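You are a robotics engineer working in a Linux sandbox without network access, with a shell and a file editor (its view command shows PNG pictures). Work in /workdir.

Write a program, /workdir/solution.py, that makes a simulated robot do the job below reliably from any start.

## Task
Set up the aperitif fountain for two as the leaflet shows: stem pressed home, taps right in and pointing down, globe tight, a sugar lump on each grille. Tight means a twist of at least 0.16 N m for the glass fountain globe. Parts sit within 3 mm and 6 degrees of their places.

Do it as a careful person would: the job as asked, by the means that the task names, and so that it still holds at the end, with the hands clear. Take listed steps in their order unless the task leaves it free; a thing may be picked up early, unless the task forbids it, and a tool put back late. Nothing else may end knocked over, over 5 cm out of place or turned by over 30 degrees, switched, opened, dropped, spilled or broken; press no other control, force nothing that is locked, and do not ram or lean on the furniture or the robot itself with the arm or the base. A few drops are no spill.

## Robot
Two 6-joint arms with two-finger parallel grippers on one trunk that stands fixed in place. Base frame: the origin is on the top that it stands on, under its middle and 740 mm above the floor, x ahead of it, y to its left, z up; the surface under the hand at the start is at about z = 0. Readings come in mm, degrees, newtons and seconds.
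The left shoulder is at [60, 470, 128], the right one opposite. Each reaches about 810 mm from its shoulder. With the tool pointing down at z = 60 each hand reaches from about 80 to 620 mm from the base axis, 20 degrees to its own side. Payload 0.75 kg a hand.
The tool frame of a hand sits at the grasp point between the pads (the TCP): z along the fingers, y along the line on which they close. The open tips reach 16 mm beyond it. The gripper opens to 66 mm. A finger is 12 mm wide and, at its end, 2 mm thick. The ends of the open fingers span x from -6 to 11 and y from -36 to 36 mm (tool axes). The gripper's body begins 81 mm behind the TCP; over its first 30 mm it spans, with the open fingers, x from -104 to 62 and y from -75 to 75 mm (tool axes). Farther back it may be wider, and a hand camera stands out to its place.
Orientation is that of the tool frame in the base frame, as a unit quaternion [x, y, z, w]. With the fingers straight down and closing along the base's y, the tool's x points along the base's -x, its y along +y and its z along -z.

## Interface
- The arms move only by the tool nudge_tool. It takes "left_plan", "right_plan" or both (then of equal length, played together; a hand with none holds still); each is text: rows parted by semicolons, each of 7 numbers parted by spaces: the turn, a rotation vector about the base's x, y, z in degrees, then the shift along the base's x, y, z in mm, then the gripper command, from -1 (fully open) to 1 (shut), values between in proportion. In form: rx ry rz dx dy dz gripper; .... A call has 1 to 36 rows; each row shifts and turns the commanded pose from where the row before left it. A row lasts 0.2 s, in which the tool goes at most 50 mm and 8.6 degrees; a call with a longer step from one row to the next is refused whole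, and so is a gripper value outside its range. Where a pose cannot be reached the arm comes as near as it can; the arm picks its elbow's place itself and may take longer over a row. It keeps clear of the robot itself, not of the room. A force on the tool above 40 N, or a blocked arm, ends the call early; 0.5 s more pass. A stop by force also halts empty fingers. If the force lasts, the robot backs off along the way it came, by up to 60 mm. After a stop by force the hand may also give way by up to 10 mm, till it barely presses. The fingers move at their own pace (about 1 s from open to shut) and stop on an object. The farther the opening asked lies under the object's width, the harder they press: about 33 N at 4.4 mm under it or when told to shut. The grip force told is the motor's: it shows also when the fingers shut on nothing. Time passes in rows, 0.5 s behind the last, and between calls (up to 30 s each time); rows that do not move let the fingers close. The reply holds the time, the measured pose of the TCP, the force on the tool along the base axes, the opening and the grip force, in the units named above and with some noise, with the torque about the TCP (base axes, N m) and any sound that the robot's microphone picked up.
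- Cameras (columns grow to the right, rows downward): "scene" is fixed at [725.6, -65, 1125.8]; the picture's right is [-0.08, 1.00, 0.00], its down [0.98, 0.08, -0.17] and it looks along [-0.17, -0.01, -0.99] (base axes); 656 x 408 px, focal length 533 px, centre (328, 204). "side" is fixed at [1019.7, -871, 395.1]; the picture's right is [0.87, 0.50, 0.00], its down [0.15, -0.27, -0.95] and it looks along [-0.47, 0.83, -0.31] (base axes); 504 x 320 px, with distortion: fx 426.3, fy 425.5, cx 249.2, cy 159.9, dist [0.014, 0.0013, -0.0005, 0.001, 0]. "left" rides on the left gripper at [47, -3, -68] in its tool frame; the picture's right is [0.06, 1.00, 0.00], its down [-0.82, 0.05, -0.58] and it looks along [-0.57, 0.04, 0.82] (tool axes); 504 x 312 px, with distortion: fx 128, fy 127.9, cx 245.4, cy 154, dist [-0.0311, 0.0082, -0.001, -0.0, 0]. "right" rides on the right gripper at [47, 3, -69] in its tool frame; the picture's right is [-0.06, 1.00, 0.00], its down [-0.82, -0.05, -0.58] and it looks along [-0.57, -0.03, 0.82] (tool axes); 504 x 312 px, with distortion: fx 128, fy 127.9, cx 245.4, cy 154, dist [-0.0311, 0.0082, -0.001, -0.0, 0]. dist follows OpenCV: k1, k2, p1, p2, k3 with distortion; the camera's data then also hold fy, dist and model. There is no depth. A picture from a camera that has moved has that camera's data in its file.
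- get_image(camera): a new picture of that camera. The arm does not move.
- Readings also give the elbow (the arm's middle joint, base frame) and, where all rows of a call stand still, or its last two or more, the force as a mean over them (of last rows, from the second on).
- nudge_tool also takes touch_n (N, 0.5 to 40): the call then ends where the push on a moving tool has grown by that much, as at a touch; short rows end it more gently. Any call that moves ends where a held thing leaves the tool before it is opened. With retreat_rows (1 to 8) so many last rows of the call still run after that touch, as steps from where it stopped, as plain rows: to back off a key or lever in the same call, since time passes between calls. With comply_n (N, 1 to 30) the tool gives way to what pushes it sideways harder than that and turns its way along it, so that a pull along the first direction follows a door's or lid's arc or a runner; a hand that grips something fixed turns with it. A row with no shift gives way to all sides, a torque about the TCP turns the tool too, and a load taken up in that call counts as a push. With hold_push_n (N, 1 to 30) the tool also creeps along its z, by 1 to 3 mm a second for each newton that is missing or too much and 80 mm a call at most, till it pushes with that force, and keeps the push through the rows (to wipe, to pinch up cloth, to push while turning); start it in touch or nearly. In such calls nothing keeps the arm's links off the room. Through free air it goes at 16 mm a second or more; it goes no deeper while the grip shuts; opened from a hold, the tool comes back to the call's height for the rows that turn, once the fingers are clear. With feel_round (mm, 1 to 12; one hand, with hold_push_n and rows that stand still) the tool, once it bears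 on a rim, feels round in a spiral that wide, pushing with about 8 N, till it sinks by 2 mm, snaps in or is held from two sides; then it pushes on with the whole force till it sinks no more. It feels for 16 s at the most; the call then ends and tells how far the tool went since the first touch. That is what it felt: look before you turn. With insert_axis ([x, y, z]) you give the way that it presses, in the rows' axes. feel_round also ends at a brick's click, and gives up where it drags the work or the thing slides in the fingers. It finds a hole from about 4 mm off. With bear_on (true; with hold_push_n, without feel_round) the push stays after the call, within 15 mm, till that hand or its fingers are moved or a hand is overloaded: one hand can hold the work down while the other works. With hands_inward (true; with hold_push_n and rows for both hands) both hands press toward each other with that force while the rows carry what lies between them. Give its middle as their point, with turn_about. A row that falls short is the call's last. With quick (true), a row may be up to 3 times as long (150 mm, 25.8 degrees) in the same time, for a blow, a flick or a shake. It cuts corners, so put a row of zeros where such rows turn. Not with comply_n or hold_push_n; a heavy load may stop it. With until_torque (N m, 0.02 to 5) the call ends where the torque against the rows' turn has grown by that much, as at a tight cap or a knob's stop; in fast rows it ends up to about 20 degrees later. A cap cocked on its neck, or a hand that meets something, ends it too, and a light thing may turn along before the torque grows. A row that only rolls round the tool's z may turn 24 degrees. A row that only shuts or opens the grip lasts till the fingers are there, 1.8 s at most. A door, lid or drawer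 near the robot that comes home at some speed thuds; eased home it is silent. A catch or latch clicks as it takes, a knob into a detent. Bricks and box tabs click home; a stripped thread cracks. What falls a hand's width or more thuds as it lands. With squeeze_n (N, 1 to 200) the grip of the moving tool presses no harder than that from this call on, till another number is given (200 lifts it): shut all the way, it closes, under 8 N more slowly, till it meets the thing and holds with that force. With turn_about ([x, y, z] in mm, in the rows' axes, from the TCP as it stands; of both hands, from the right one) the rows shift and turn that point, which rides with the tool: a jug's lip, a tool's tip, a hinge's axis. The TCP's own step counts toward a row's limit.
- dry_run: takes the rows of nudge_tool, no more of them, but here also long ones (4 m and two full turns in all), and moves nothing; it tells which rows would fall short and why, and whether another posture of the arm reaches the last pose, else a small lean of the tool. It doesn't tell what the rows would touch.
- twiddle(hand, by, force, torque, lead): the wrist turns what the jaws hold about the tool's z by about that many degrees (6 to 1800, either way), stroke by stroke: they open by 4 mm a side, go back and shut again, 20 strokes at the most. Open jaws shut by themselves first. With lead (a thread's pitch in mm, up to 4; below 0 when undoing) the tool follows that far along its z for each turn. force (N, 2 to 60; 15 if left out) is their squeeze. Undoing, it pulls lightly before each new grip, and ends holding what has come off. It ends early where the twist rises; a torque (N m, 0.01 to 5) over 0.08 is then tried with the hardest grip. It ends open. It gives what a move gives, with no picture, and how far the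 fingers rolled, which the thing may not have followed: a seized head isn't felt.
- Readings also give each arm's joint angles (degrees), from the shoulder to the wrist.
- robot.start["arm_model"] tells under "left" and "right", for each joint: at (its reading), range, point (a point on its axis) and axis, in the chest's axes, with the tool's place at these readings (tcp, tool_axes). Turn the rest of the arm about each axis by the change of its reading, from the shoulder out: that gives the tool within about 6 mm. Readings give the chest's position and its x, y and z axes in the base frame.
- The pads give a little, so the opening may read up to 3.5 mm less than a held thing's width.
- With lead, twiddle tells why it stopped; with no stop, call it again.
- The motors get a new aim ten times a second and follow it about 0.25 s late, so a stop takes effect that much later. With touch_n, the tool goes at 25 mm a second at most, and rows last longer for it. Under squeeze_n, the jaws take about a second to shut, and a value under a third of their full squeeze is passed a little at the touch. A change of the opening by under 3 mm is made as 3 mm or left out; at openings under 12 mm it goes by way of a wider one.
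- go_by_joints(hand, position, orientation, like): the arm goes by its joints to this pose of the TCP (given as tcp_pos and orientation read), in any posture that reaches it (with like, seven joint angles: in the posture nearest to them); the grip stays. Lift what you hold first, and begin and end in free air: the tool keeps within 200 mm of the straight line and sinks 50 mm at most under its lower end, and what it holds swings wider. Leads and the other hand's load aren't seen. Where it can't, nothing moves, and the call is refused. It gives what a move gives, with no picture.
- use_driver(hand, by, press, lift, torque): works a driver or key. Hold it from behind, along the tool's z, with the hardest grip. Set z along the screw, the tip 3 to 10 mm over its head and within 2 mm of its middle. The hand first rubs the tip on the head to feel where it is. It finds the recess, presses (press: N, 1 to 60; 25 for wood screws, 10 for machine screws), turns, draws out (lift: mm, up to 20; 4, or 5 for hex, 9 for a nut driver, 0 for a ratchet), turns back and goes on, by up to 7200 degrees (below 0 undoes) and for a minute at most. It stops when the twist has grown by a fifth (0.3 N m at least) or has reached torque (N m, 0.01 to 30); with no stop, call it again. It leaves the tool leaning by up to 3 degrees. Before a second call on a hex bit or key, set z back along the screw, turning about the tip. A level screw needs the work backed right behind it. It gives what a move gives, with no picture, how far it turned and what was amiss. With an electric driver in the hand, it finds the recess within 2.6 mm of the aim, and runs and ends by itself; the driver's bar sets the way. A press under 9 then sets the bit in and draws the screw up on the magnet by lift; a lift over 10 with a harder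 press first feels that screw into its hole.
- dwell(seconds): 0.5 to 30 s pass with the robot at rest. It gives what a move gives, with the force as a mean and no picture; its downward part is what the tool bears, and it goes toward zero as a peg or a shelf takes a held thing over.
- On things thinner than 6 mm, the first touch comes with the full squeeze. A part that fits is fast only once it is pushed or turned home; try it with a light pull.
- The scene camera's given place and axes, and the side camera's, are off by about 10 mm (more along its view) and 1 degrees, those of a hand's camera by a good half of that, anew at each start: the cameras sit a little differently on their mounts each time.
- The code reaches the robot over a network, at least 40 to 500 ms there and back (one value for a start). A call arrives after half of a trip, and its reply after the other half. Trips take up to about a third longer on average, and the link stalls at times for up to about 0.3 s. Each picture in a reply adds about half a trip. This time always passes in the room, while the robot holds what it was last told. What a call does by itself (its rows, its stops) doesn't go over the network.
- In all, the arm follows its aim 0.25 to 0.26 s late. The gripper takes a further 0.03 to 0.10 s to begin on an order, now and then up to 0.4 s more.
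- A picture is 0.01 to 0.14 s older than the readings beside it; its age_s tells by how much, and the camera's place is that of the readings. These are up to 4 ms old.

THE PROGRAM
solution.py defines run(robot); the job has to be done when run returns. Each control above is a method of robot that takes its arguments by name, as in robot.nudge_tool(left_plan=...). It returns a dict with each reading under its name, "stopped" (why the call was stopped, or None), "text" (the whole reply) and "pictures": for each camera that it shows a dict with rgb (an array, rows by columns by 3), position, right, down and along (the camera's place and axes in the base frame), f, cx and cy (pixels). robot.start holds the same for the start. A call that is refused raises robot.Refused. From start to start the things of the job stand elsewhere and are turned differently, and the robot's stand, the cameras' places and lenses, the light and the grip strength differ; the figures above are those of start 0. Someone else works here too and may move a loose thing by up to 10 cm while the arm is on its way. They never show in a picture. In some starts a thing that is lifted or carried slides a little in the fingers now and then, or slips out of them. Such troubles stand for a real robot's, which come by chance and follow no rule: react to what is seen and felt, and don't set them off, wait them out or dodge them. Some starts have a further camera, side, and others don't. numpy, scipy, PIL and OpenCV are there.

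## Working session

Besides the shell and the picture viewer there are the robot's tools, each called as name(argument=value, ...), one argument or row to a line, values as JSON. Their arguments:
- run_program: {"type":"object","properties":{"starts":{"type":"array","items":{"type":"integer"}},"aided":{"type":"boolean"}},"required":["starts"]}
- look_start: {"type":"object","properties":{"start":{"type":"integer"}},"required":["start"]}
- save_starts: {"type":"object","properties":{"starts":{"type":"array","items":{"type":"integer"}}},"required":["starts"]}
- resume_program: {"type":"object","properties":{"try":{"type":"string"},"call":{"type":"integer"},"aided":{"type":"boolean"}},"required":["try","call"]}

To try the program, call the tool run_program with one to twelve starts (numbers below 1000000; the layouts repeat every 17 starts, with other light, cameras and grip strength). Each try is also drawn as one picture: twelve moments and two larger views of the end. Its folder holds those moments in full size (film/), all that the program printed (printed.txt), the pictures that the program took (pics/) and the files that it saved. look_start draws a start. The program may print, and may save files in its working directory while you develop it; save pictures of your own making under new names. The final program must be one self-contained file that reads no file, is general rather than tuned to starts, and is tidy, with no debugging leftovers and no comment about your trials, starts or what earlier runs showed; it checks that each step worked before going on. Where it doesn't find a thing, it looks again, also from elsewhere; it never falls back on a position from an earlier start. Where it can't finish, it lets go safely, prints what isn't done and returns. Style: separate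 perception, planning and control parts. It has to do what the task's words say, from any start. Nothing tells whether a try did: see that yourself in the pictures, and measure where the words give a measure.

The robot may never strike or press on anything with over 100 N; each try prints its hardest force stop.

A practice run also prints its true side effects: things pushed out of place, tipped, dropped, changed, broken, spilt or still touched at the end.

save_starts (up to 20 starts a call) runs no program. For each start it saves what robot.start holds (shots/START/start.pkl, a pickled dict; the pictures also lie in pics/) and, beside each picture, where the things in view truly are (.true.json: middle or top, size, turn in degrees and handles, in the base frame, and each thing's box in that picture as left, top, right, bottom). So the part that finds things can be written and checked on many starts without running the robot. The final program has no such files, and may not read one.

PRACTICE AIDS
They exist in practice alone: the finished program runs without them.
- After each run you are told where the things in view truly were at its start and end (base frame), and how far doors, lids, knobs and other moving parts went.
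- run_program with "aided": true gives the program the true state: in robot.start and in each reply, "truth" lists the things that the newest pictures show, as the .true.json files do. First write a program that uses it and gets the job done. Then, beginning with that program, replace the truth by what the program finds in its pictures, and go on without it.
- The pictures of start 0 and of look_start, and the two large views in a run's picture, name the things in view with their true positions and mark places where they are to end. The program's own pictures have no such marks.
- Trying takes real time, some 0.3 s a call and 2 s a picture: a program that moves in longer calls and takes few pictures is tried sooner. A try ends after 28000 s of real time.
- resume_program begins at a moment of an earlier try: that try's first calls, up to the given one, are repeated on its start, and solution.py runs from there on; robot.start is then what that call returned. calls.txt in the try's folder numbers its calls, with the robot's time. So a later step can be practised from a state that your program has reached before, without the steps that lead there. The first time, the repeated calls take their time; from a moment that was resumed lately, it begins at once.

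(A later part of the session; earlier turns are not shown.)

```bash
cd /workdir && ls src && wc -l src/*.py && cat src/12_job.py
```

```text
01_geometry.py
02_arm.py
03_shape.py
04_parts.py
04_parts2.py
05_picture.py
06_belief.py
07_search.py
07_search2.py
08_room.py
09_space.py
10_grasp.py
11_hand.py
12_job.py
kin0.py
   137 src/01_geometry.py
    69 src/02_arm.py
   161 src/03_shape.py
   108 src/04_parts.py
   213 src/04_parts2.py
   265 src/05_picture.py
   232 src/06_belief.py
   109 src/07_search.py
    42 src/07_search2.py
   231 src/08_room.py
   144 src/09_space.py
   280 src/10_grasp.py
   227 src/11_hand.py
   741 src/12_job.py
   129 src/kin0.py
  3088 total


class Scout:
    """Brings the cameras to where they show what has to be known."""

    PARTS = (GRILLE, GRILLE, STEM, GLOBE, TAP, TAP, GLASS, GLASS, LUMP, LUMP, KEY, KEY)     # the plainest first
    GUESSED = [3, 3, 4, 8, 8, 8]

    def __init__(self, robot):
        self.robot = robot
        self.room = Room(robot.start)
        self.hands = {}
        self.hands.update((side, Hand(robot, self.room, side, self.hands)) for side in SIDES)
        self.plinth, self.parts, self.seats = None, [], []

    def photograph(self, camera):
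        return Picture(camera, self.robot.get_image(camera=camera)["pictures"][camera])

    def look(self, camera, bodies=None):
        picture = self.photograph(camera)
        self.room.see(picture, bodies)
        return picture

    def park(self, *sides):
        """Parks some arms. If one gets stuck, the other makes room for it, unless it holds something."""
        for hand, other in ((self.hands[side], self.hands[OTHER[side]]) for side in sides):
            try:
                hand.park()
            except Trouble:
                if not other.opening:
                    raise
                other.park()
                hand.park()

    def view(self, side, point, reach, earlier=(), **options):
        """Brings a hand's camera to see a point; gives its line of sight."""
        posture, line = plan_view(self.room, side, point, reach, earlier, **options)
        if posture is None:
            raise Trouble(f"the {side} camera finds no place to look from")
        self.hands[side].travel(posture)
        return line

    def outlooks(self):
        """Pictures of the whole table: from the fixed camera, then from above one area after the other."""
        self.park(*SIDES)
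        yield self.look("scene")
        for x, y in itertools.product((560, 370), (330, -330, 110, -110)):
            side = SIDES[int(y < 0)]
            self.park(OTHER[side])
            self.view(side, np.array([x, y, 0.0]), 230)
            yield self.look(side)

    def loose(self, kind=None):
        """The parts that are not in a seat."""
        seated = [seat.part for seat in self.seats]
        return [part for part in self.parts if part not in seated and kind in (None, part.kind)]

    def survey(self):
        """Moves the arms out of the view, and finds all that lies on the table."""
        room = self.room
        for hand in self.hands.values():
            hand.command_directly(Hand.PARKED)
        for side in SIDES:
            pictures = self.photograph(side), Picture(side, self.robot.start["pictures"][side])
            if not any(room.calibrate_mount(picture) for picture in pictures):
                raise Trouble(f"the {side} camera does not show its fingers")
        picture = self.photograph("scene")
        finder = Finder(room, picture)
        room.front = finder.table_front()
        for kind, pose in finder.flat_things(BOARDS, 2):
            room.add(kind, pose, ROUGHLY_FLAT)
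        self.plinth = room.add(PLINTH, np.eye(4), ROUGHLY_FLAT)
        self.find_plinth(itertools.chain([picture], self.outlooks()))
        for side in SIDES:
            self.look(side)
        finder = Finder(room, picture)
        leaflet = finder.leaflet()
        if leaflet is not None:
            room.add(LEAFLET, leaflet, np.zeros(6))
        room.clutter = finder.clutter()
        self.parts = [room.add(kind, np.eye(4), np.zeros(6)) for kind in self.PARTS]
        self.guess_parts(picture)

    def find_plinth(self, pictures):
        """Finds the plinth in one of some pictures: anywhere while it is bare, else near where it was."""
        plinth, former, laden = self.plinth, self.plinth.pose(), any(seat.part for seat in self.seats)
        for picture in pictures:
            plinth.known = False
            finder = Finder(self.room, picture)
            for pose in [finder.moved(plinth)] if laden else [pose for _, pose in finder.flat_things([PLINTH], 1)]:
                plinth.reset(None, pose, [6, 6, *ROUGHLY_FLAT[2:]] if laden else ROUGHLY_FLAT)
                plinth.known = True
                self.room.see(picture)
                if picture.matches[plinth] > 0.45 and picture.frames(plinth) > 0.8:
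                    return
                plinth.reset(None, former, ROUGHLY_FLAT)
            plinth.known = laden
        raise Trouble("the plinth is nowhere to be seen")

    def guess_parts(self, picture, first=None, shunned=()):
        """Assigns the parts that have not been seen from close by to what a picture shows."""
        unsure = sorted((part for part in self.loose() if not part.inspected), key=lambda part: part is not first)
        for part in unsure:
            part.known = False
        finder = Finder(self.room, picture)
        for part in unsure:
            pose = finder.part(part.kind, shunned if part is first else ())
            if pose is not None:
                self.room.lay(part, pose, self.GUESSED)

    def fit(self, part, views, tumbled=False):
        """Fits a part that lies about where it is believed to be; tells whether it is there."""
        part.known = False
        views = [(picture, [b for b in blockers if b[0] is not part.shape]) for picture, blockers in views]
        spot, size = self.room.under(part.middle()), part.shape.radius
        step = spot[2] - self.room.ground(spot + circle(size, 12)).min()
        pose, match, _ = fit_lying(part.kind, spot, views, 12 if size > 25 else 21, tumbled, max(step, 0))
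        part.inspected = match > part.kind.least_match and tinge(part.kind, pose, views) > 0.4 and self.room.has_room(part.kind, pose)
        part.known = True
        if part.inspected:
            self.room.lay(part, pose, [1.5] * 3 + [3] * 3)
            self.room.see(views[-1][0], [part])
            part.inspected = part.match is None or part.match > 0.7 * part.kind.least_match
        return part.inspected

    def inspect(self, part):
        """Looks at a part from close by and from two sides; gives the pictures."""
        room, side, size = self.room, SIDES[int(part.middle()[1] < 0)], part.shape.radius
        landmark, lines, taken = room.landmark(part.middle()), [Z] * part.shape.glassy, []
        self.park(OTHER[side])
        part.known = False
        room.suspect.append((Balls(room.under(part.middle())[None], np.array([min(2 * size, 110)])), np.eye(4)))
        for _ in range(2):
            lines.append(self.view(side, part.middle(), 80 + 1.1 * size, lines, but=part))
            picture = self.look(side)
            taken.append((picture, inverse(landmark.pose()) @ picture.pose, room.blockers(side)))
        for picture, pose, _ in taken:
            picture.pose = landmark.pose() @ pose
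        views = [(picture, blockers) for picture, _, blockers in taken]
        if self.fit(part, views, tumbled=True):
            for other in (other for other in self.loose() if other.known and not other.inspected):
                near = norm(other.middle() - part.middle()) < 40 + size + other.shape.radius
                if near and max(picture.frames(other) * room.exposure(picture, other) for picture, _ in views) > 0.65:
                    self.fit(other, views)
                    other.inspected = False
        return taken[0][0]

    def locate(self, part):
        """Makes sure of where a loose part is, and seeks it all over the table if it is not where it was."""
        outlooks, shunned = self.outlooks(), []
        for _ in range(16):
            if part.known:
                close_up, spot = self.inspect(part), part.middle()
                if part.inspected:
                    return self.room.suspect.clear()
                shunned.append(spot)
                part.known = False
                pose = Finder(self.room, close_up).part(part.kind, shunned[:-1], spot) if len(shunned) % 2 else None
            else:
                picture = next(outlooks, None)
                if picture is None:
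                    break
                if picture.camera == "scene":
                    self.guess_parts(picture, part, shunned)
                pose = None if part.known else Finder(self.room, picture).part(part.kind, shunned)
            if pose is not None:
                self.room.lay(part, pose, self.GUESSED)
        raise Trouble(f"a {part.kind.name} is nowhere to be seen")


class Worker(Scout):
    """Takes, carries and fits single things."""

    PECKS = [np.zeros(3), np.zeros(3), *circle(1.2, 5)[[0, 2, 4, 1, 3]], *circle(2.4, 8)[[0, 3, 6, 1, 4, 7, 2, 5]]]

    def grasp(self, part, transfer):
        """Shuts a hand on a part."""
        hand = self.hands[transfer.side]

        def behind(back):
            return part.pose() @ transfer.alike @ transfer.grip @ shift(-back * Z)

        def make_sure():
            part.loosen([0.7] * 3 + [0.5] * 3, shift(part.middle()))
            self.look(hand.side)
            fountain = [self.plinth] + [seat.part for seat in self.seats if seat.part]
            return part.seen() or part in fountain[1:] and any(body.seen() for body in fountain)

        self.park(OTHER[hand.side])
        self.room.failed_grips.append(behind(0))    # till it has worked
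        hand.opening = transfer.opening
        hand.travel(behind(BACK_OFF))
        if not make_sure():
            raise Trouble(f"the {part.kind.name} is not where it was")
        hand.glide(behind(18))
        if make_sure():
            hand.settle(behind(18), 1.3, transfer.middle, np.diag([1, 1, 0.3]) @ inverse(behind(0))[:3, :3])
            hand.glide(behind(0), 6)
            miss = hand.settle(behind(0), 1.5, transfer.middle, tries=3)
            if 3 < miss < 6:    # a finger may rest on the ground
                hand.set_jaws(transfer.width + 5)
                miss = hand.settle(behind(0), 1.5, transfer.middle, tries=2)
            if miss < 4:
                hand.set_jaws(0, FITS[part.kind].squeeze)
                if abs(hand.tool.gap + 1 - transfer.width) < 3.5:
                    self.room.failed_grips.pop()
                    return hand
        hand.set_jaws(transfer.opening)
        hand.back_off()
        raise Trouble(f"the fingers did not get hold of the {part.kind.name} as planned")

    def take(self, part, transfer):
        """Shuts a hand on a part, which the pads line up and which then goes with them."""
        hand = self.grasp(part, transfer)
        pinch, planned = hand.tool.pose() @ shift(transfer.middle), transfer.grip @ shift(transfer.middle)
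        hand.pinch, hand.roll, hand.match = transfer.middle, transfer.roll, part.kind.least_match + 0.2
        self.hold(hand, part, slid(pinch @ inverse(planned), part.pose() @ transfer.alike, pinch, hand.roll))
        return hand

    def hold(self, hand, part, pose):
        """Notes that a part has newly come to lie in a hand."""
        part.reset(hand.tool, pose, [0.3, 0.4, 0.3, 1.4, 1, 1.4], hand.pads())
        self.allow_slip(hand, part, 1.2)

    def allow_slip(self, hand, part, share):
        """Allows for a part's sliding, turning and rolling between the pads."""
        part.loosen(share * np.array([1, 0.1, 1, 0.5, 2, 0.5]), hand.pads())
        if hand.roll.any():
            part.loosen([0, 0, 0, 0, 0, 2 * share ** 2], frame(place(hand.pads()), part.pose()[:3, :3] @ hand.roll, hand.pads()[:3, 1]))

    def lift(self, part, transfer):
        hand = self.take(part, transfer)
        hand.weight = FITS[part.kind].weight
        hand.glide(shift(transfer.lift) @ hand.tool.pose(), 14, free=False)
        self.check_hold(hand, part, most_turn=180)
        return hand

    def check_hold(self, hand, part, across=False, most_turn=14):
        """Sees how a part lies in the fingers, where it may have slid; gives the pictures.

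        How far it is from the hand's own camera is best told by the other hand's, which looks across.
        """
        if hand.tool.gap < 3:
            raise Trouble(f"the {part.kind.name} slipped out of the fingers")
        self.allow_slip(hand, part, 1)
        before, pictures = part.local, [self.look(hand.side)]
        if across:
            line = part.middle() - place(pictures[0].pose)
            part.loosen([0, 0, 50 / part.shape.radius, 0, 0, 0], frame(place(hand.pads()), line, hand.pads()[:3, 1]))
            pictures.append(self.look(OTHER[hand.side]))
        if not all(picture.shows(part) for picture in pictures) or pictures[0].matches[part] < hand.match - 0.12:
            self.refit_held(hand, part, pictures)
        hand.match = pictures[0].matches[part] if pictures[0].shows(part) else hand.match
        if distance(part.local, before)[1] > most_turn:
            raise Trouble(f"the {part.kind.name} has turned in the fingers")
        return pictures

    def refit_held(self, hand, part, pictures):
        """Seeks a part all over the pads, unless it is hidden, and takes the new fit if it is clearly the better one."""
        for picture in pictures:
            picture.pose = self.room.cameras[picture.camera].pose()
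        if max(self.room.exposure(picture, part) for picture in pictures) < 0.55:
            return
        views = [(picture, self.room.blockers(picture.camera, part)) for picture in pictures]
        pose, match, merit = fit_held(part, hand.pads(), hand.roll, views)
        pose = slid(part.pose(), pose, hand.pads(), hand.roll)
        turned = distance(pose, part.pose())[1]
        margin = 0.06 + (turned / 60 if FITS[part.kind].loose else min(turned / 150, 8 / part.shape.radius))
        if match > part.kind.least_match and merit > polish(part.kind, part.pose(), views, STILL)[2] + margin:
            self.hold(hand, part, pose)
            for picture in pictures:
                self.room.see(picture, [part])

    def let_go(self, hand, part, host):
        hand.weight = 0
        hand.relax()
        part.reset(host, part.pose(), [1] * 3 + [2] * 3, shift(part.middle()))
        hand.set_jaws(opening_for(hand.tool.gap + 1, False))
        self.make_way(hand)
        hand.back_off()

    def make_way(self, hand, turns=np.eye(4)[None]):
        """Parks the other arm if a hand would draw near to it, as it goes through some turns and backs off."""
        space = Space(self.room, hand.side, self.room.bodies)
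        poses = (turns @ hand.tool.pose())[:, None] @ shift(-np.outer([0, BACK_OFF / 2, BACK_OFF], Z))
        now, *later = space.slack(space.postures(poses), Tool.OPEN).flat
        if min(later) <= min(now, 8):
< truncated lines 320-473 >
...[hand.side + "_ft_torque"][2])
            if hand.tool.gap < gap - 2.5 or len(twists) > 1 and np.all(twists[-2:] > limits[len(twists) - 2:len(twists)]):
                break
        hand.relax()
        return np.array(twists), arc[3 * len(twists)::-1]

    def start_thread(self, hand, seat):
        """Gives the globe its first turn, as far as the hand that brought it can go."""
        space, turns = Space(self.room, hand.side, alone=True), seat.turns(45, 9)
        joints = space.postures(turns @ hand.tool.pose())
        smooth = np.abs(np.diff(joints, axis=0, prepend=joints[:1])).max(1) < 27
        turns = turns[:np.cumprod(smooth & (space.slack(joints, Tool.OPEN) > 4)).sum()]
        if len(turns) > 1:
            self.make_way(hand, turns)
            hand.push = -2 * Z
            self.stroke(hand, seat, hand.tool.pose(), 9 * (len(turns) - 1), np.full(len(turns), np.inf))

    def screw(self, globe, seat):
        """Turns the globe down its stud, stroke by stroke, till it resists with more than the twist asked for.

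        The first stroke is made with open fingers, to learn what the joints' friction adds to the twist.
        The grip is light, so that the fountain does not rock, and the other hand's camera watches the plinth.
        """
        at, choices = seat.pose() @ shift(3 * Z), grips(GLOBE)
        plans = {side: plan_stroke(Space(self.room, side, [globe], alone=True), at, choices.poses, 0 * Z, 120, choices.costs) for side in SIDES}
        side = max(SIDES, key=lambda side: plans[side][1])
        hand, (grip, sweep) = self.hands[side], plans[side]
        if sweep < 27:
            raise Trouble("no hand can turn the globe")
        self.park(OTHER[side])
        hand.opening = Tool.OPEN
        hand.travel(at @ grip @ shift(-BACK_OFF * Z))
        self.room.suspect.append(Space(self.room, side).swept(seat.turns(sweep, 12) @ at @ grip))
        with contextlib.suppress(Trouble):
            self.view(OTHER[side], apply(at, 10 * Z), 150, [Z], keep_off=22, but=globe)
        self.room.suspect.clear()
        self.look(OTHER[side])
        free, shown, turned, stiff = [], [], 0, 0
        while True:
            globe.loosen([0.2, 0.2, 1, 0.2, 0.2, 0])
            self.look(side)
            seat.unscrewed = np.clip(seat.height(globe), 0.1, FITS[GLOBE].thread)
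            start = seat.pose() @ shift(Z * seat.height(globe)) @ grip
            hand.glide(start, 25)
            if hand.settle(start, 1.5) > 6:
                raise Trouble("the fingers do not get round the globe")
            if free:
                hand.set_jaws(0, 13 + max(0, turned - 1250) / 40)
                if abs(hand.tool.gap + 1 - choices.widths[0]) > 3.5:
                    raise Trouble("the fingers did not get hold of the globe")
            limits = np.quantile(free, 0.3, 0) + TIGHT if free else np.full(sweep // 9, np.inf)
            twists, way_back = self.stroke(hand, seat, start, sweep, limits)
            hand.set_jaws(Tool.OPEN)
            turned += 9 * len(twists) * bool(free)
            excess = (twists - limits[:len(twists)])[-2:]
            stiff = stiff + 1 if np.sum(excess > 0) == 2 else 0
            tight = stiff > (0 if seat.unscrewed < 2 or turned > 1000 else 2)
            if self.plinth_moved(OTHER[side], shown, 5 if excess.max() > -TIGHT / 2 else 1.5) or tight or turned > 2200:
                break
            free += [twists] * (len(twists) == len(limits))
            hand.follow(way_back, 30)
        self.make_way(hand)
        hand.back_off()
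        if not tight:
            raise Trouble("the globe did not get tight")

    def plinth_moved(self, camera, shown, doubt):
        """Whether the plinth has left its place, which is in some doubt; shown lists how well a camera has shown it there."""
        before = self.plinth.pose()
        self.plinth.loosen([doubt, doubt, 0, 0, 0, doubt])
        shown.append(self.look(camera).matches[self.plinth])
        return shown[-1] < 0.65 * shown[0] or distance(self.plinth.pose(), before)[0] > 5


class Job(Worker):
    """Does the steps of the leaflet in their order, checks each, and mends what goes wrong."""

    MOST_STEPS, MOST_REPEATS, MOST_MENDINGS, MOST_DRAGS = 72, 5, 4, 4

    def __init__(self, robot):
        super().__init__(robot)
        self.plinth_placed = self.reviewed = False
        self.drags = 0

    def prepare(self):
        self.survey()
        for kind, host, places in STEPS:
            self.seats += [Seat(kind, body, local, FITS[kind].thread) for body in self.room.of_kind(host) for local in places]

    def place_plinth(self):
        self.drags += 1
        transfer = plan_plinth(self.room, self.plinth) if self.drags <= self.MOST_DRAGS else None
        if transfer:
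            self.park(OTHER[transfer.side])
            self.view(transfer.side, self.plinth.middle(), 170)
            self.look(transfer.side)
            self.drag(transfer)
            if (self.plinth.match or 0) < 0.55:
                self.recover()
        self.plinth_placed = not transfer

    def choose(self, seats):
        """The part that is to go next toward one of the open seats of a step, that seat, and the transfer."""
        parts = self.loose(seats[0].kind)
        for part in parts:
            if not part.inspected:
                self.locate(part)
        return plan_pairing(self.room, parts, seats)

    def fill(self, part, seat, transfer):
        """Takes a part to a seat, or lays it down where that is easier next time."""
        part.inspected = False
        if not transfer.side:
            raise Trouble(f"no hand can take the {part.kind.name} to its place")
        if transfer.detour:
            return self.put_down(self.lift(part, transfer), part, transfer.goal)
        hand = self.lift(part, transfer)
        seat.part, seat.snapped, seat.unscrewed = None, False, FITS[part.kind].thread
        if not self.bring(hand, part, seat, transfer.cost + 5):
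            return self.put_down(hand, part)
        self.insert(hand, part, seat)
        if FITS[part.kind].thread:
            self.start_thread(hand, seat)
        self.leave(hand, part, seat)

    def leave(self, hand, part, seat):
        """Lets go of a part in its seat, and checks how it sits."""
        seat.part, part.inspected = part, True
        self.let_go(hand, part, seat.host)
        self.confirm(seat)

    def confirm(self, seat):
        """Checks from several sides how a part sits; the seat is done if it sits as it should."""
        part, fit, lines = seat.part, FITS[seat.kind], []
        lengthwise, tilt, spin = (0.3, 0.3, 1.2) if seat.snapped else (2.5 if fit.deep else 0.4, 1, 2.5)
        sigma = np.where([*fit.way, *fit.way], [lengthwise] * 3 + [spin] * 3, [fit.play] * 3 + [tilt] * 3)
        part.reset(seat.host, seat.pose() @ shift(fit.way * seat.unscrewed), sigma, seat.pose())
        sightings = 0
        for count, side in enumerate(SIDES * 3):
            if count > 1:
                lines.append(self.view(side, part.middle(), 100 + part.shape.radius, [Z, *lines[-2:]], keep_off=22, but=part))
            if count > 1 and not sightings:     # it may sit farther off, as may the tap that bears a key
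                body = seat.host if seat.kind is KEY else part
                body.loosen([1.2] * 3 + [1.5] * 3, shift(body.middle()))
            sightings += self.look(side).shows(part)
            if sightings > 1 and seat.holds(part) or sightings and count > 2:
                break
        if not sightings:
            seat.part, part.known, part.inspected = None, False, False
        elif seat.kind is KEY:
            self.gauge_spin(part, seat)
        in_line = seat.kind is not KEY or seat.mendings > 1 or norm(self.off_line(seat)) < 2.3
        seat.done = bool(sightings) and seat.holds(part) and in_line and not seat.unscrewed

    def gauge_spin(self, key, seat):
        """Sees from two or three slants how a key is turned, for it spins freely in its tap."""
        def spin(pose):
            return (heading((inverse(seat.pose()) @ pose)[:2, 0]) + 90) % 180 - 90

        spins = []
        for side, slant in itertools.product(SIDES if key.middle()[1] > 0 else SIDES[::-1], (33, 46, 0)):
            self.park(OTHER[side])
            self.view(side, key.middle(), 90, keep_off=18, but=key, wishes=apply(turn(seat.pose()[:3, 0], [slant, -slant]), -Z))
            views = [(self.look(side), self.room.blockers(side, key))]
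            pose, match, _ = max((polish(KEY, key.pose() @ turn(Z, angle), views, SPUN) for angle in range(-90, 90, 6)), key=lambda fit: fit[2])
            if match > KEY.least_match + 0.08:
                spins.append(spin(pose))
            if len(spins) > 2 or len(spins) == 2 and np.ptp(spins) < 1.5:
                break
        if spins:
            key.reset(seat.host, key.pose() @ turn(Z, np.median(spins) - spin(key.pose())), [0.6] * 3 + [0.8] * 3)

    def review(self):
        """Looks over the fountain from both sides, and checks again the keys and each part that does not show in its place."""
        seats, pictures, lines = [seat for seat in self.seats if seat.done], [], [Z]
        for seat in seats:
            play, spin = FITS[seat.kind].play, 3 * (seat.kind is LUMP)
            seat.part.loosen([1.2, 0, 0, 0, 0.5, 1.5] if seat.kind is TAP else [play, play, play / 3, play, play, spin], seat.pose())
        for side in SIDES:
            self.park(OTHER[side])
            lines.append(self.view(side, apply(self.plinth.pose(), 130 * Z), 170, lines, keep_off=30))
            pictures.append(self.look(side))
            if not any(pictures[-1].shows(body) for body in (self.plinth, seats[0].part)):
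                raise Trouble("the fountain is not where it was")
        for seat in reversed(seats):
            if seat.kind is KEY or not (any(picture.shows(seat.part) for picture in pictures) and seat.holds(seat.part)):
                if not any(other.part and other.rests_on(seat) for other in self.seats):
                    self.confirm(seat)
        self.reviewed = True

    def mend(self, seat):
        """Goes on with a part that is in its seat but not home."""
        part, fit = seat.part, FITS[seat.kind]
        seat.mendings += 1
        if seat.mendings > 1:
            self.confirm(seat)
            if seat.done or not seat.part:
                return
        if seat.mendings > self.MOST_MENDINGS:
            raise Trouble(f"the {part.kind.name} does not sit right")
        within = fit.deep and seat.height(part) < fit.inside and norm(seat.aside(part)) < 3
        if within and fit.thread:
            self.screw(part, seat)
            seat.unscrewed, seat.done = 0, True
            return
        way = seat.way() * (3 if within else fit.depth + 9)
        transfer = plan_either(self.room, part, seat.pose(), way, way, loose=False)
        if not transfer.side:
            raise Trouble(f"no hand can get at the {part.kind.name}")
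        if not within:
            return self.fill(part, seat, transfer)
        hand = self.take(part, transfer)
        self.press_home(hand, part, seat)
        self.leave(hand, part, seat)

    def empty(self, hand):
        """Lays down what a hand holds, or notes where it may have fallen."""
        hand.relax()
        part = self.room.held_by(hand.side)
        if part is self.plinth:
            self.release_plinth(hand)
        elif part and hand.tool.gap < 3:
            self.room.lay(part, shift(self.room.under(part.middle())) @ lying_poses(part.kind, 360)[0], self.GUESSED)
            hand.weight, self.reviewed = 0, False
            hand.set_jaws(opening_for(20))
        elif part:
            with contextlib.suppress(Trouble):
                self.park(OTHER[hand.side])
            seat = min((seat for seat in self.seats if seat.kind is part.kind), key=lambda seat: norm(seat.offset(part)))
            if seat.height(part) < FITS[part.kind].inside and norm(seat.aside(part)) < 3:
                return self.leave(hand, part, seat)
            if norm(seat.offset(part)) < norm(approach(seat)):
                hand.glide(shift(approach(seat) - seat.way() * seat.height(part)) @ hand.tool.pose(), 6, free=False)
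            self.put_down(hand, part)
        elif hand.opening == 0:
            hand.set_jaws(Tool.OPEN)
            hand.back_off()

    def recover(self):
        """Empties the hands, takes them out of the way, and sees whether the plinth and the boards are where they were."""
        for hand in self.hands.values():
            self.empty(hand)
        self.park(*SIDES)
        self.room.loosen_flats()
        if self.look("scene").matches[self.plinth] < 0.5:
            self.find_plinth(self.outlooks())

    def advance(self):
        """Does the next thing that is to be done; tells whether there was any."""
        undone = [seat for seat in self.seats if not seat.done]
        seats = [seat for seat in undone if seat.kind is undone[0].kind]
        begun = [seat for seat in seats if seat.part]
        if not self.plinth_placed:
            self.place_plinth()
        elif not self.reviewed and not begun and all(seat.kind is GLOBE for seat in seats):
            self.review()
        elif seats:
            self.reviewed = self.reviewed and seats[0].kind is GLOBE and not begun
            self.mend(begun[0]) if begun else self.fill(*self.choose(seats))
        else:
            return False
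        return True

    def withdraw(self):
        """Leaves with empty hands: what cannot be laid on a free spot is lowered where it is."""
        for hand in self.hands.values():
            with contextlib.suppress(Trouble):
                self.empty(hand)
            part = self.room.held_by(hand.side)
            with contextlib.suppress(Trouble):
                if part:
                    hand.press(shift(-Z * apply(part.pose(), part.shape.hull)[:, 2].min()) @ hand.tool.pose(), Z, hand.pinch, 1.5, lead=8)
                    self.let_go(hand, part, None)
        for side in SIDES:
            with contextlib.suppress(Trouble):
                self.park(side)

    def run(self):
        troubles, troubled = [], False
        for _ in range(self.MOST_STEPS):
            try:
                if not self.seats:
                    self.prepare()
                elif troubled:
                    self.recover()
                elif not self.advance():
                    break
                troubled = False
            except (Trouble, ValueError) as trouble:
                print(f"Trouble: {trouble}.")
                troubles.append(str(trouble))
                troubled = True
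                if troubles[-self.MOST_REPEATS:].count(str(trouble)) == self.MOST_REPEATS:
                    break
        self.withdraw()
        undone = [seat.kind.name for seat in self.seats if not seat.done] if self.seats else ["everything"]
        print("Not done: " + ", ".join(undone) + "." if undone else "The fountain is set up.")


def run(robot):
    Job(robot).run()
```

```bash
cd /workdir && cat src/09_space.py
```

```text
# ======================================================================================
# Planning
# ======================================================================================

class Space:
    """Where one arm is free to go, as the room is believed to be now. Joint angles are the true ones."""

    def __init__(self, room, side, ignored=(), alone=False):
        self.side, self.tool = side, room.tools[side]
        self.arm = copy.copy(self.tool.parent.arm)
        self.arm.shoulder = apply(self.tool.parent.stand, self.arm.shoulder)
        self.joints = self.tool.parent.joints + self.tool.parent.offsets
        self.load, self.weight = np.zeros((0, 5)), 0
        self.obstacles, self.failed_grips = room.clutter + room.suspect, room.failed_grips
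        for body in room.bodies:
            if body.parent is self.tool:
                self.load = np.column_stack([apply(body.local, body.kind.balls[:, :3]), body.kind.balls[:, 3:]])
                self.weight = FITS[body.kind].weight
            elif body not in ignored and body.known:
                self.obstacles.append((body.shape, body.pose()))
        if not alone:
            self.obstacles.append(room.arm_as_balls(OTHER[side], gripper_balls(room.tools[OTHER[side]].gap)))

    def postures(self, poses):
        """The joint angles for tool poses, well away from limits and singularities; else NaN."""
        joints = self.arm.solve(poses)[0]
        good = np.all((joints > self.arm.limits[:, 0] + 9) & (joints < self.arm.limits[:, 1] - 9), -1)
        return np.where((good & (joints[..., 2] > 31) & (joints[..., 4] > 17))[..., None], joints, np.nan)

    @staticmethod
    def strain(joints):
        """A cost that grows toward a stretched elbow, a straight wrist and the ends of the rolls."""
        def under(value, comfortable, span):
            return np.square(np.maximum(comfortable - value, 0) / span)

        rolls = under(-np.abs(joints[..., 3]), -110, 50) + under(-np.abs(joints[..., 5]), -140, 30)
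        return np.nan_to_num(under(joints[..., 2], 58, 20) + under(joints[..., 4], 38, 16) + rolls, nan=np.inf)

    def slack(self, joints, gap, loaded=False, most=40.0):
        """How much room the arm has beyond its margins, in each of many postures."""
        flat = np.reshape(joints, (-1, 6))
        result, reached = np.full(len(flat), -np.inf), np.flatnonzero(~np.isnan(flat[:, 0]))
        at_tool = np.vstack([gripper_balls(gap), self.load]) if loaded else gripper_balls(gap)
        for chunk in np.array_split(reached, 1 + len(reached) // 400) if len(reached) else ():
            centres, radii, margins = arm_balls(self.arm, flat[chunk], at_tool)
            keep_off = np.broadcast_to(radii + margins, centres.shape[:-1])
            off_its_base = norm((centres - self.arm.shoulder)[..., :2]) - np.where(np.arange(len(radii))[::-1] < len(at_tool), 90, -np.inf)
            free = np.minimum(np.minimum(centres[..., 2], off_its_base) - keep_off, most)
            for shape, pose in self.obstacles:
                near = norm(centres - apply(pose, shape.middle)) - shape.radius - keep_off < free
                if near.any():
                    room = shape.clearance(apply(inverse(pose), centres[near])) - keep_off[near]
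                    free[near] = np.minimum(free[near], room)
            result[chunk] = free.min(1)
        return result.reshape(np.shape(joints)[:-1])

    def swept(self, poses):
        """The room that the arm takes up in some tool poses, as an obstacle."""
        joints = self.postures(poses)
        centres, radii, margins = arm_balls(self.arm, joints[~np.isnan(joints[:, 0])], gripper_balls(Tool.OPEN))
        return Balls(centres.reshape(-1, 3), np.tile(radii + margins, len(centres))), np.eye(4)

    def _passable(self, starts, ends, gap, wanted):
        """Whether straight joint moves keep clear; wanted gives the slack needed for each TCP pose."""
        count = int(np.clip(np.abs(ends - starts).max() / 2.5, 4, 45))
        path = starts + np.linspace(0, 1, count + 1)[1:, None, None] * (ends - starts)
        return np.all(self.slack(path, gap, True, 25) >= wanted(self.arm.tcp(path)), 0)

    def route(self, stations, gap):
        """Postures, straight between which the arm and its load get from station to station; None if there are none."""
        legs = [None if np.isnan(ends).any() else self._leg(np.array(ends), gap) for ends in itertools.pairwise(stations)]
        return sum(legs, []) if all(legs) else None

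    def _leg(self, ends, gap):
        """A way between two postures: with room to spare if that can be, and without swaying a load, which might then slip."""
        tools, slacks, random = self.arm.tcp(ends), self.slack(ends, gap, True) - 2, np.random.default_rng(0)
        ups = tools[:, 2, :3]
        for most_sway, (comfort, growth) in itertools.product((16, 180) if self.weight else (180,), ((22, 0.25), (9, 0.1))):
            def wanted(tcp):
                sway = (angle_between(tcp[..., None, 2, :3], ups).sum(-1) - angle_between(*ups)) / 2
                near_an_end = (slacks + growth * norm(place(tcp)[..., None, :] - place(tools))).min(-1)
                return np.where(sway > most_sway, np.inf, np.minimum(comfort, near_an_end))

            if self._passable(ends[:1], ends[1:], gap, wanted)[0]:
                return [ends[1]]
            for spread in (0.4, 1, 1.6):
                shares = random.uniform(0, 1, (60, 1))
                strays = spread * random.normal([0, -14, 0, 0, 0, 0], [12, 12, 16, 18, 16, 18], (60, 6))
                poses = self.arm.tcp(ends[0] + shares * (ends[1] - ends[0]) + strays)
                if most_sway < 180:
                    up = np.einsum("nij,nj->ni", poses[:, :3, :3], ups[0] + shares * (ups[1] - ups[0]))
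                    wrists = place(poses) - self.arm.tool * poses[:, :3, 2]
                    poses = turn_about(wrists, unit(np.cross(up, Z)), angle_between(up, Z)) @ poses
                vias = self.postures(np.vstack([poses, *shift(np.outer([50, 110, 170], spread * Z))[:, None] @ tools]))
                vias = vias[self.slack(vias, gap, True) > comfort]
                if not len(vias):
                    continue
                cost = norm((vias[:, None] - ends) * [2, 2, 1.5, 1, 1, 0.7])
                leaving, arriving = (np.flatnonzero(self._passable(end[None], vias, gap, wanted)) for end in ends)
                pairs = sorted(itertools.product(leaving, arriving),
                               key=lambda p: cost[p[0], 0] + cost[p[1], 1] + 1.5 * norm(vias[p[0]] - vias[p[1]]))
                for a, b in pairs[:12]:
                    if a == b or self._passable(vias[[a]], vias[[b]], gap, wanted)[0]:
                        return [vias[a], vias[b], ends[1]]
        return None

    def views(self, point, reach, keep_off):
        """Postures in which the hand's camera sees a point from that far, and the directions it looks in."""
        tilts = [(0, 0)] + list(itertools.product((18, 34, 50, 66, 80), range(0, 360, 30)))
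        turns = np.array([turn(Z, bearing) @ turn(Y, 180 - tilt) @ turn(Z, roll)
                          for tilt, bearing in tilts for roll in range(0, 360, 30)])
        aim = unit([-0.22, 0, 1])
        joints = self.postures(shift(point) @ turns @ shift(-EYE - reach * aim))
        good = self.slack(joints, Tool.OPEN, True) > keep_off
        return joints[good], turns[good, :3, :3] @ aim


def plan_view(room, side, point, reach, earlier=(), keep_off=12, but=None, wishes=None):
    """The best posture to see a point from, and its line of sight: unlike earlier ones, or else like one of some wishes."""
    space = Space(room, side)
    blockers = [(shape, inverse(at)) for shape, at in room.blockers(side, but)]
    around_it = point + 14 * np.vstack([np.eye(3), -np.eye(3), np.zeros((2, 3))])
    best = (np.inf, None, None)
    for more in range(0, 150, 30):
        if more / 25 > best[0]:
            break
        joints, sights = space.views(point, reach + more, keep_off)
        costs = space.strain(joints) + norm(joints - space.joints) / 200 + more / 25
        if wishes is None:
            costs += angle_between(sights, -Z) / (45 if len(earlier) else 25)
        else:
            costs += np.square(angle_between(sights[:, None], wishes).min(1) / 11)
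        if but is not None and but.shape.glassy:
            costs += 2 * (angle_between(sights, -Z) > 58)
        for line in earlier:
            costs += 6 * np.square(sights @ unit(line)) ** 2
        for i in np.argsort(costs)[:30]:
            if costs[i] < best[0]:
                eye, near = point - sights[i] * (reach + more), around_it - sights[i] * 24
                hidden = np.any([shape.hides(apply(at, eye), apply(at, near)) for shape, at in blockers], 0)
                best = min(best, (costs[i] + 6 * hidden.mean(), joints[i], sights[i]), key=lambda view: view[0])
    return best[1:]
```

```bash
cd /workdir && grep -n "def make_way" src/12_job.py && sed -n 255,420p src/12_job.py
```

```text
282:    def make_way(self, hand, turns=np.eye(4)[None]):
            raise Trouble(f"the {part.kind.name} has turned in the fingers")
        return pictures

    def refit_held(self, hand, part, pictures):
        """Seeks a part all over the pads, unless it is hidden, and takes the new fit if it is clearly the better one."""
        for picture in pictures:
            picture.pose = self.room.cameras[picture.camera].pose()
        if max(self.room.exposure(picture, part) for picture in pictures) < 0.55:
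            return
        views = [(picture, self.room.blockers(picture.camera, part)) for picture in pictures]
        pose, match, merit = fit_held(part, hand.pads(), hand.roll, views)
        pose = slid(part.pose(), pose, hand.pads(), hand.roll)
        turned = distance(pose, part.pose())[1]
        margin = 0.06 + (turned / 60 if FITS[part.kind].loose else min(turned / 150, 8 / part.shape.radius))
        if match > part.kind.least_match and merit > polish(part.kind, part.pose(), views, STILL)[2] + margin:
            self.hold(hand, part, pose)
            for picture in pictures:
                self.room.see(picture, [part])

    def let_go(self, hand, part, host):
        hand.weight = 0
        hand.relax()
        part.reset(host, part.pose(), [1] * 3 + [2] * 3, shift(part.middle()))
        hand.set_jaws(opening_for(hand.tool.gap + 1, False))
        self.make_way(hand)
        hand.back_off()

    def make_way(self, hand, turns=np.eye(4)[None]):
        """Parks the other arm if a hand would draw near to it, as it goes through some turns and backs off."""
        space = Space(self.room, hand.side, self.room.bodies)
        poses = (turns @ hand.tool.pose())[:, None] @ shift(-np.outer([0, BACK_OFF / 2, BACK_OFF], Z))
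        now, *later = space.slack(space.postures(poses), Tool.OPEN).flat
        if min(later) <= min(now, 8):
            self.park(OTHER[hand.side])

    def put_down(self, hand, part, goal=None):
        """Lays a held part down: in a pose, or else on any free spot."""
        if goal is None:
            goal, alike = plan_laying_down(self.room, hand.side, part)
            if goal is None:
                raise Trouble(f"there is no room for the {part.kind.name}")
            self.hold(hand, part, part.pose() @ alike)
        hand.travel(shift(25 * Z) @ goal @ inverse(part.local), 30)
        self.check_hold(hand, part)
        hand.glide(shift(7 * Z) @ goal @ inverse(part.local), 6)
        hand.press(shift(-6 * Z) @ goal @ inverse(part.local), Z, hand.pinch, 1.5)
        self.let_go(hand, part, self.room.landmark(part.middle()))
        part.inspected = False

    def bring(self, hand, part, seat, most_cost):
        """Carries a part to before its seat, anew if it turns in the fingers; tells whether it can go in as it is held."""
        for _ in range(3):
            cost, _, alike = plan_leaving(self.room, hand.side, part, seat.pose()[None], approach(seat))
            if cost > most_cost:
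                break
            if FITS[part.kind].thread:
                grip, sweep = plan_stroke(Space(self.room, hand.side, alone=True), seat.pose(), inverse(part.local)[None], approach(seat), 30)
                alike = inverse(grip @ part.local) if sweep else alike
            self.hold(hand, part, part.pose() @ alike)
            planned = part.local
            hand.travel(seat.holding(part, FITS[part.kind].depth + HOVER), 30)
            self.check_hold(hand, part, most_turn=180)
            if distance(part.local, planned)[1] < 7:
                return True
        return False

    def line_up(self, hand, part, seat, height, aside=0, tolerance=0.7, turning=True):
        """Brings the tip of a held part to some height before its place."""
        fit = FITS[part.kind]
        goal, tip, now = seat.holding(part, height, aside), apply(part.local, fit.tip), hand.tool.pose()
        weights = (np.eye(3) - 0.75 * np.outer(fit.way, fit.way)) @ inverse(seat.pose())[:3, :3]
        hand.settle(goal if turning else shift(apply(goal, tip) - apply(now, tip)) @ now, tolerance, tip, weights, 5)

    def watch(self, hand, part, seat, lines):
        """Brings the other hand's camera to see the mouth of a seat across some earlier lines of sight."""
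        fit = FITS[part.kind]
        mouth = apply(seat.pose(), fit.tip + fit.way * (fit.depth + 8))
        own = mouth - place(self.room.cameras[hand.side].pose())
        lines.append(self.view(OTHER[hand.side], mouth, 115, [seat.way(), (lines or [own])[-1]], keep_off=22, but=part))

    def measure(self, hand, part, seat, lines):
        """Sees a held part and the plinth with both hands' cameras, if need be from elsewhere."""
        for left in (2, 1, 0):
            pictures = self.check_hold(hand, part, across=True)
            missing = [body for body in (part, self.plinth) if not any(picture.shows(body) for picture in pictures)]
            if not missing:
                return
            if not left:
                raise Trouble(f"the {missing[0].kind.name} is not where it should be")
            self.watch(hand, part, seat, lines)

    def insert(self, hand, part, seat):
        """Tries places round the likeliest one till a part goes into its seat."""
        fit, lines = FITS[part.kind], []
        hand.glide(seat.holding(part, fit.depth + 11))
        for count, peck in enumerate(apply(frame(np.zeros(3), fit.way, Y), self.PECKS)):
            if count % 4 == 0:
                self.watch(hand, part, seat, lines)
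            if count == 0:
                self.measure(hand, part, seat, lines)
                self.line_up(hand, part, seat, fit.depth + 5, tolerance=1.2)
            self.measure(hand, part, seat, lines)
            self.line_up(hand, part, seat, fit.depth + 3, peck)
            hand.press(seat.holding(part, fit.inside - 1.5, peck), seat.way(), apply(part.local, fit.tip), fit.probe, lead=2)
            if seat.height(part) < fit.inside:
                if fit.loose:
                    self.centre(hand, part, seat, lines)
                else:
                    self.press_home(hand, part, seat)
                if fit.deep and not seat.snapped:
                    hand.relax()
                    self.measure(hand, part, seat, lines)
                if seat.snapped or seat.height(part) < fit.thread + 4 and norm(seat.aside(part)) < 5.5:
                    return
            hand.relax()
            hand.glide(seat.holding(part, fit.depth + 7), 4)
            self.jolted(seat)
        raise Trouble(f"the {part.kind.name} does not go in")

    def centre(self, hand, part, seat, lines):
        """Holds a part that nothing guides just over the middle of its seat."""
        hand.relax()
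        for _ in range(4):
            self.measure(hand, part, seat, lines)
            if norm(seat.aside(part)) < 0.7 and seat.height(part) < 2.5:
                break
            self.line_up(hand, part, seat, 1.2, tolerance=0.5, turning=False)

    def jolted(self, seat):
        """Allows for what a touch may have done to the plinth and to a tap in its socket."""
        self.plinth.loosen([0.5, 0.5, 0, 0, 0, 0.3])
        if seat.host.kind is TAP:
            seat.host.loosen([0.3] * 3 + [0.7] * 3, seat.host.pose())

    def off_line(self, seat):
        """Where a seat is from the upright plane along the plinth's middle, in its own axes."""
        in_plinth = inverse(self.plinth.pose()) @ seat.pose()
        return in_plinth[1, 3] * in_plinth[1, :3]

    def press_home(self, hand, part, seat):
        """Pushes a part to the end of its seat, and listens for its snap."""
        fit, aside = FITS[part.kind], seat.aside(part)
        if part.kind is KEY:    # it takes its tap along, which has some play, to over the middle of the glass
            aside = aside * X - np.clip(self.off_line(seat), -2.5, 2.5)
            if norm(self.off_line(seat)) > 1.3:
                hand.relax()
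                self.line_up(hand, part, seat, max(seat.height(part), 1), aside)
        hand.press(seat.holding(part, -fit.beyond, aside), seat.way(), apply(part.local, fit.tip), fit.force, lead=3)
        seat.snapped = fit.snaps and bool(hand.heard)
        self.jolted(seat)

    def drag(self, transfer):
        """Slides the plinth over the table by its socket or a ring, bearing some of its weight, till it twists in the fingers."""
        hand, plinth, force = self.take(self.plinth, transfer), self.plinth, 5
        hand.push_point, hand.weight = hand.pinch, FITS[PLINTH].weight
        for _ in range(12):
            before, rest = plinth.pose(), difference(transfer.goal, plinth.pose()) * [1, 1, 0, 0, 0, 1]
            size = max(norm(rest[:2]), 2 * abs(rest[5]))
            if size < 7 or hand.tool.gap > transfer.width + 4.5:
                break
            step = rest * min(1, 25 / size)
            hand.push = force * rest[:3] / size
            hand.glide(flattened(nudged(before, step)) @ inverse(plinth.local), 8, free=False)
            plinth.loosen([1, 1, 1, 1, 1, 5], shift(place(hand.pads())))
            self.look(hand.side)
            force += 3 * (distance(plinth.pose(), before)[0] < 0.6 * norm(step[:2]))
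```

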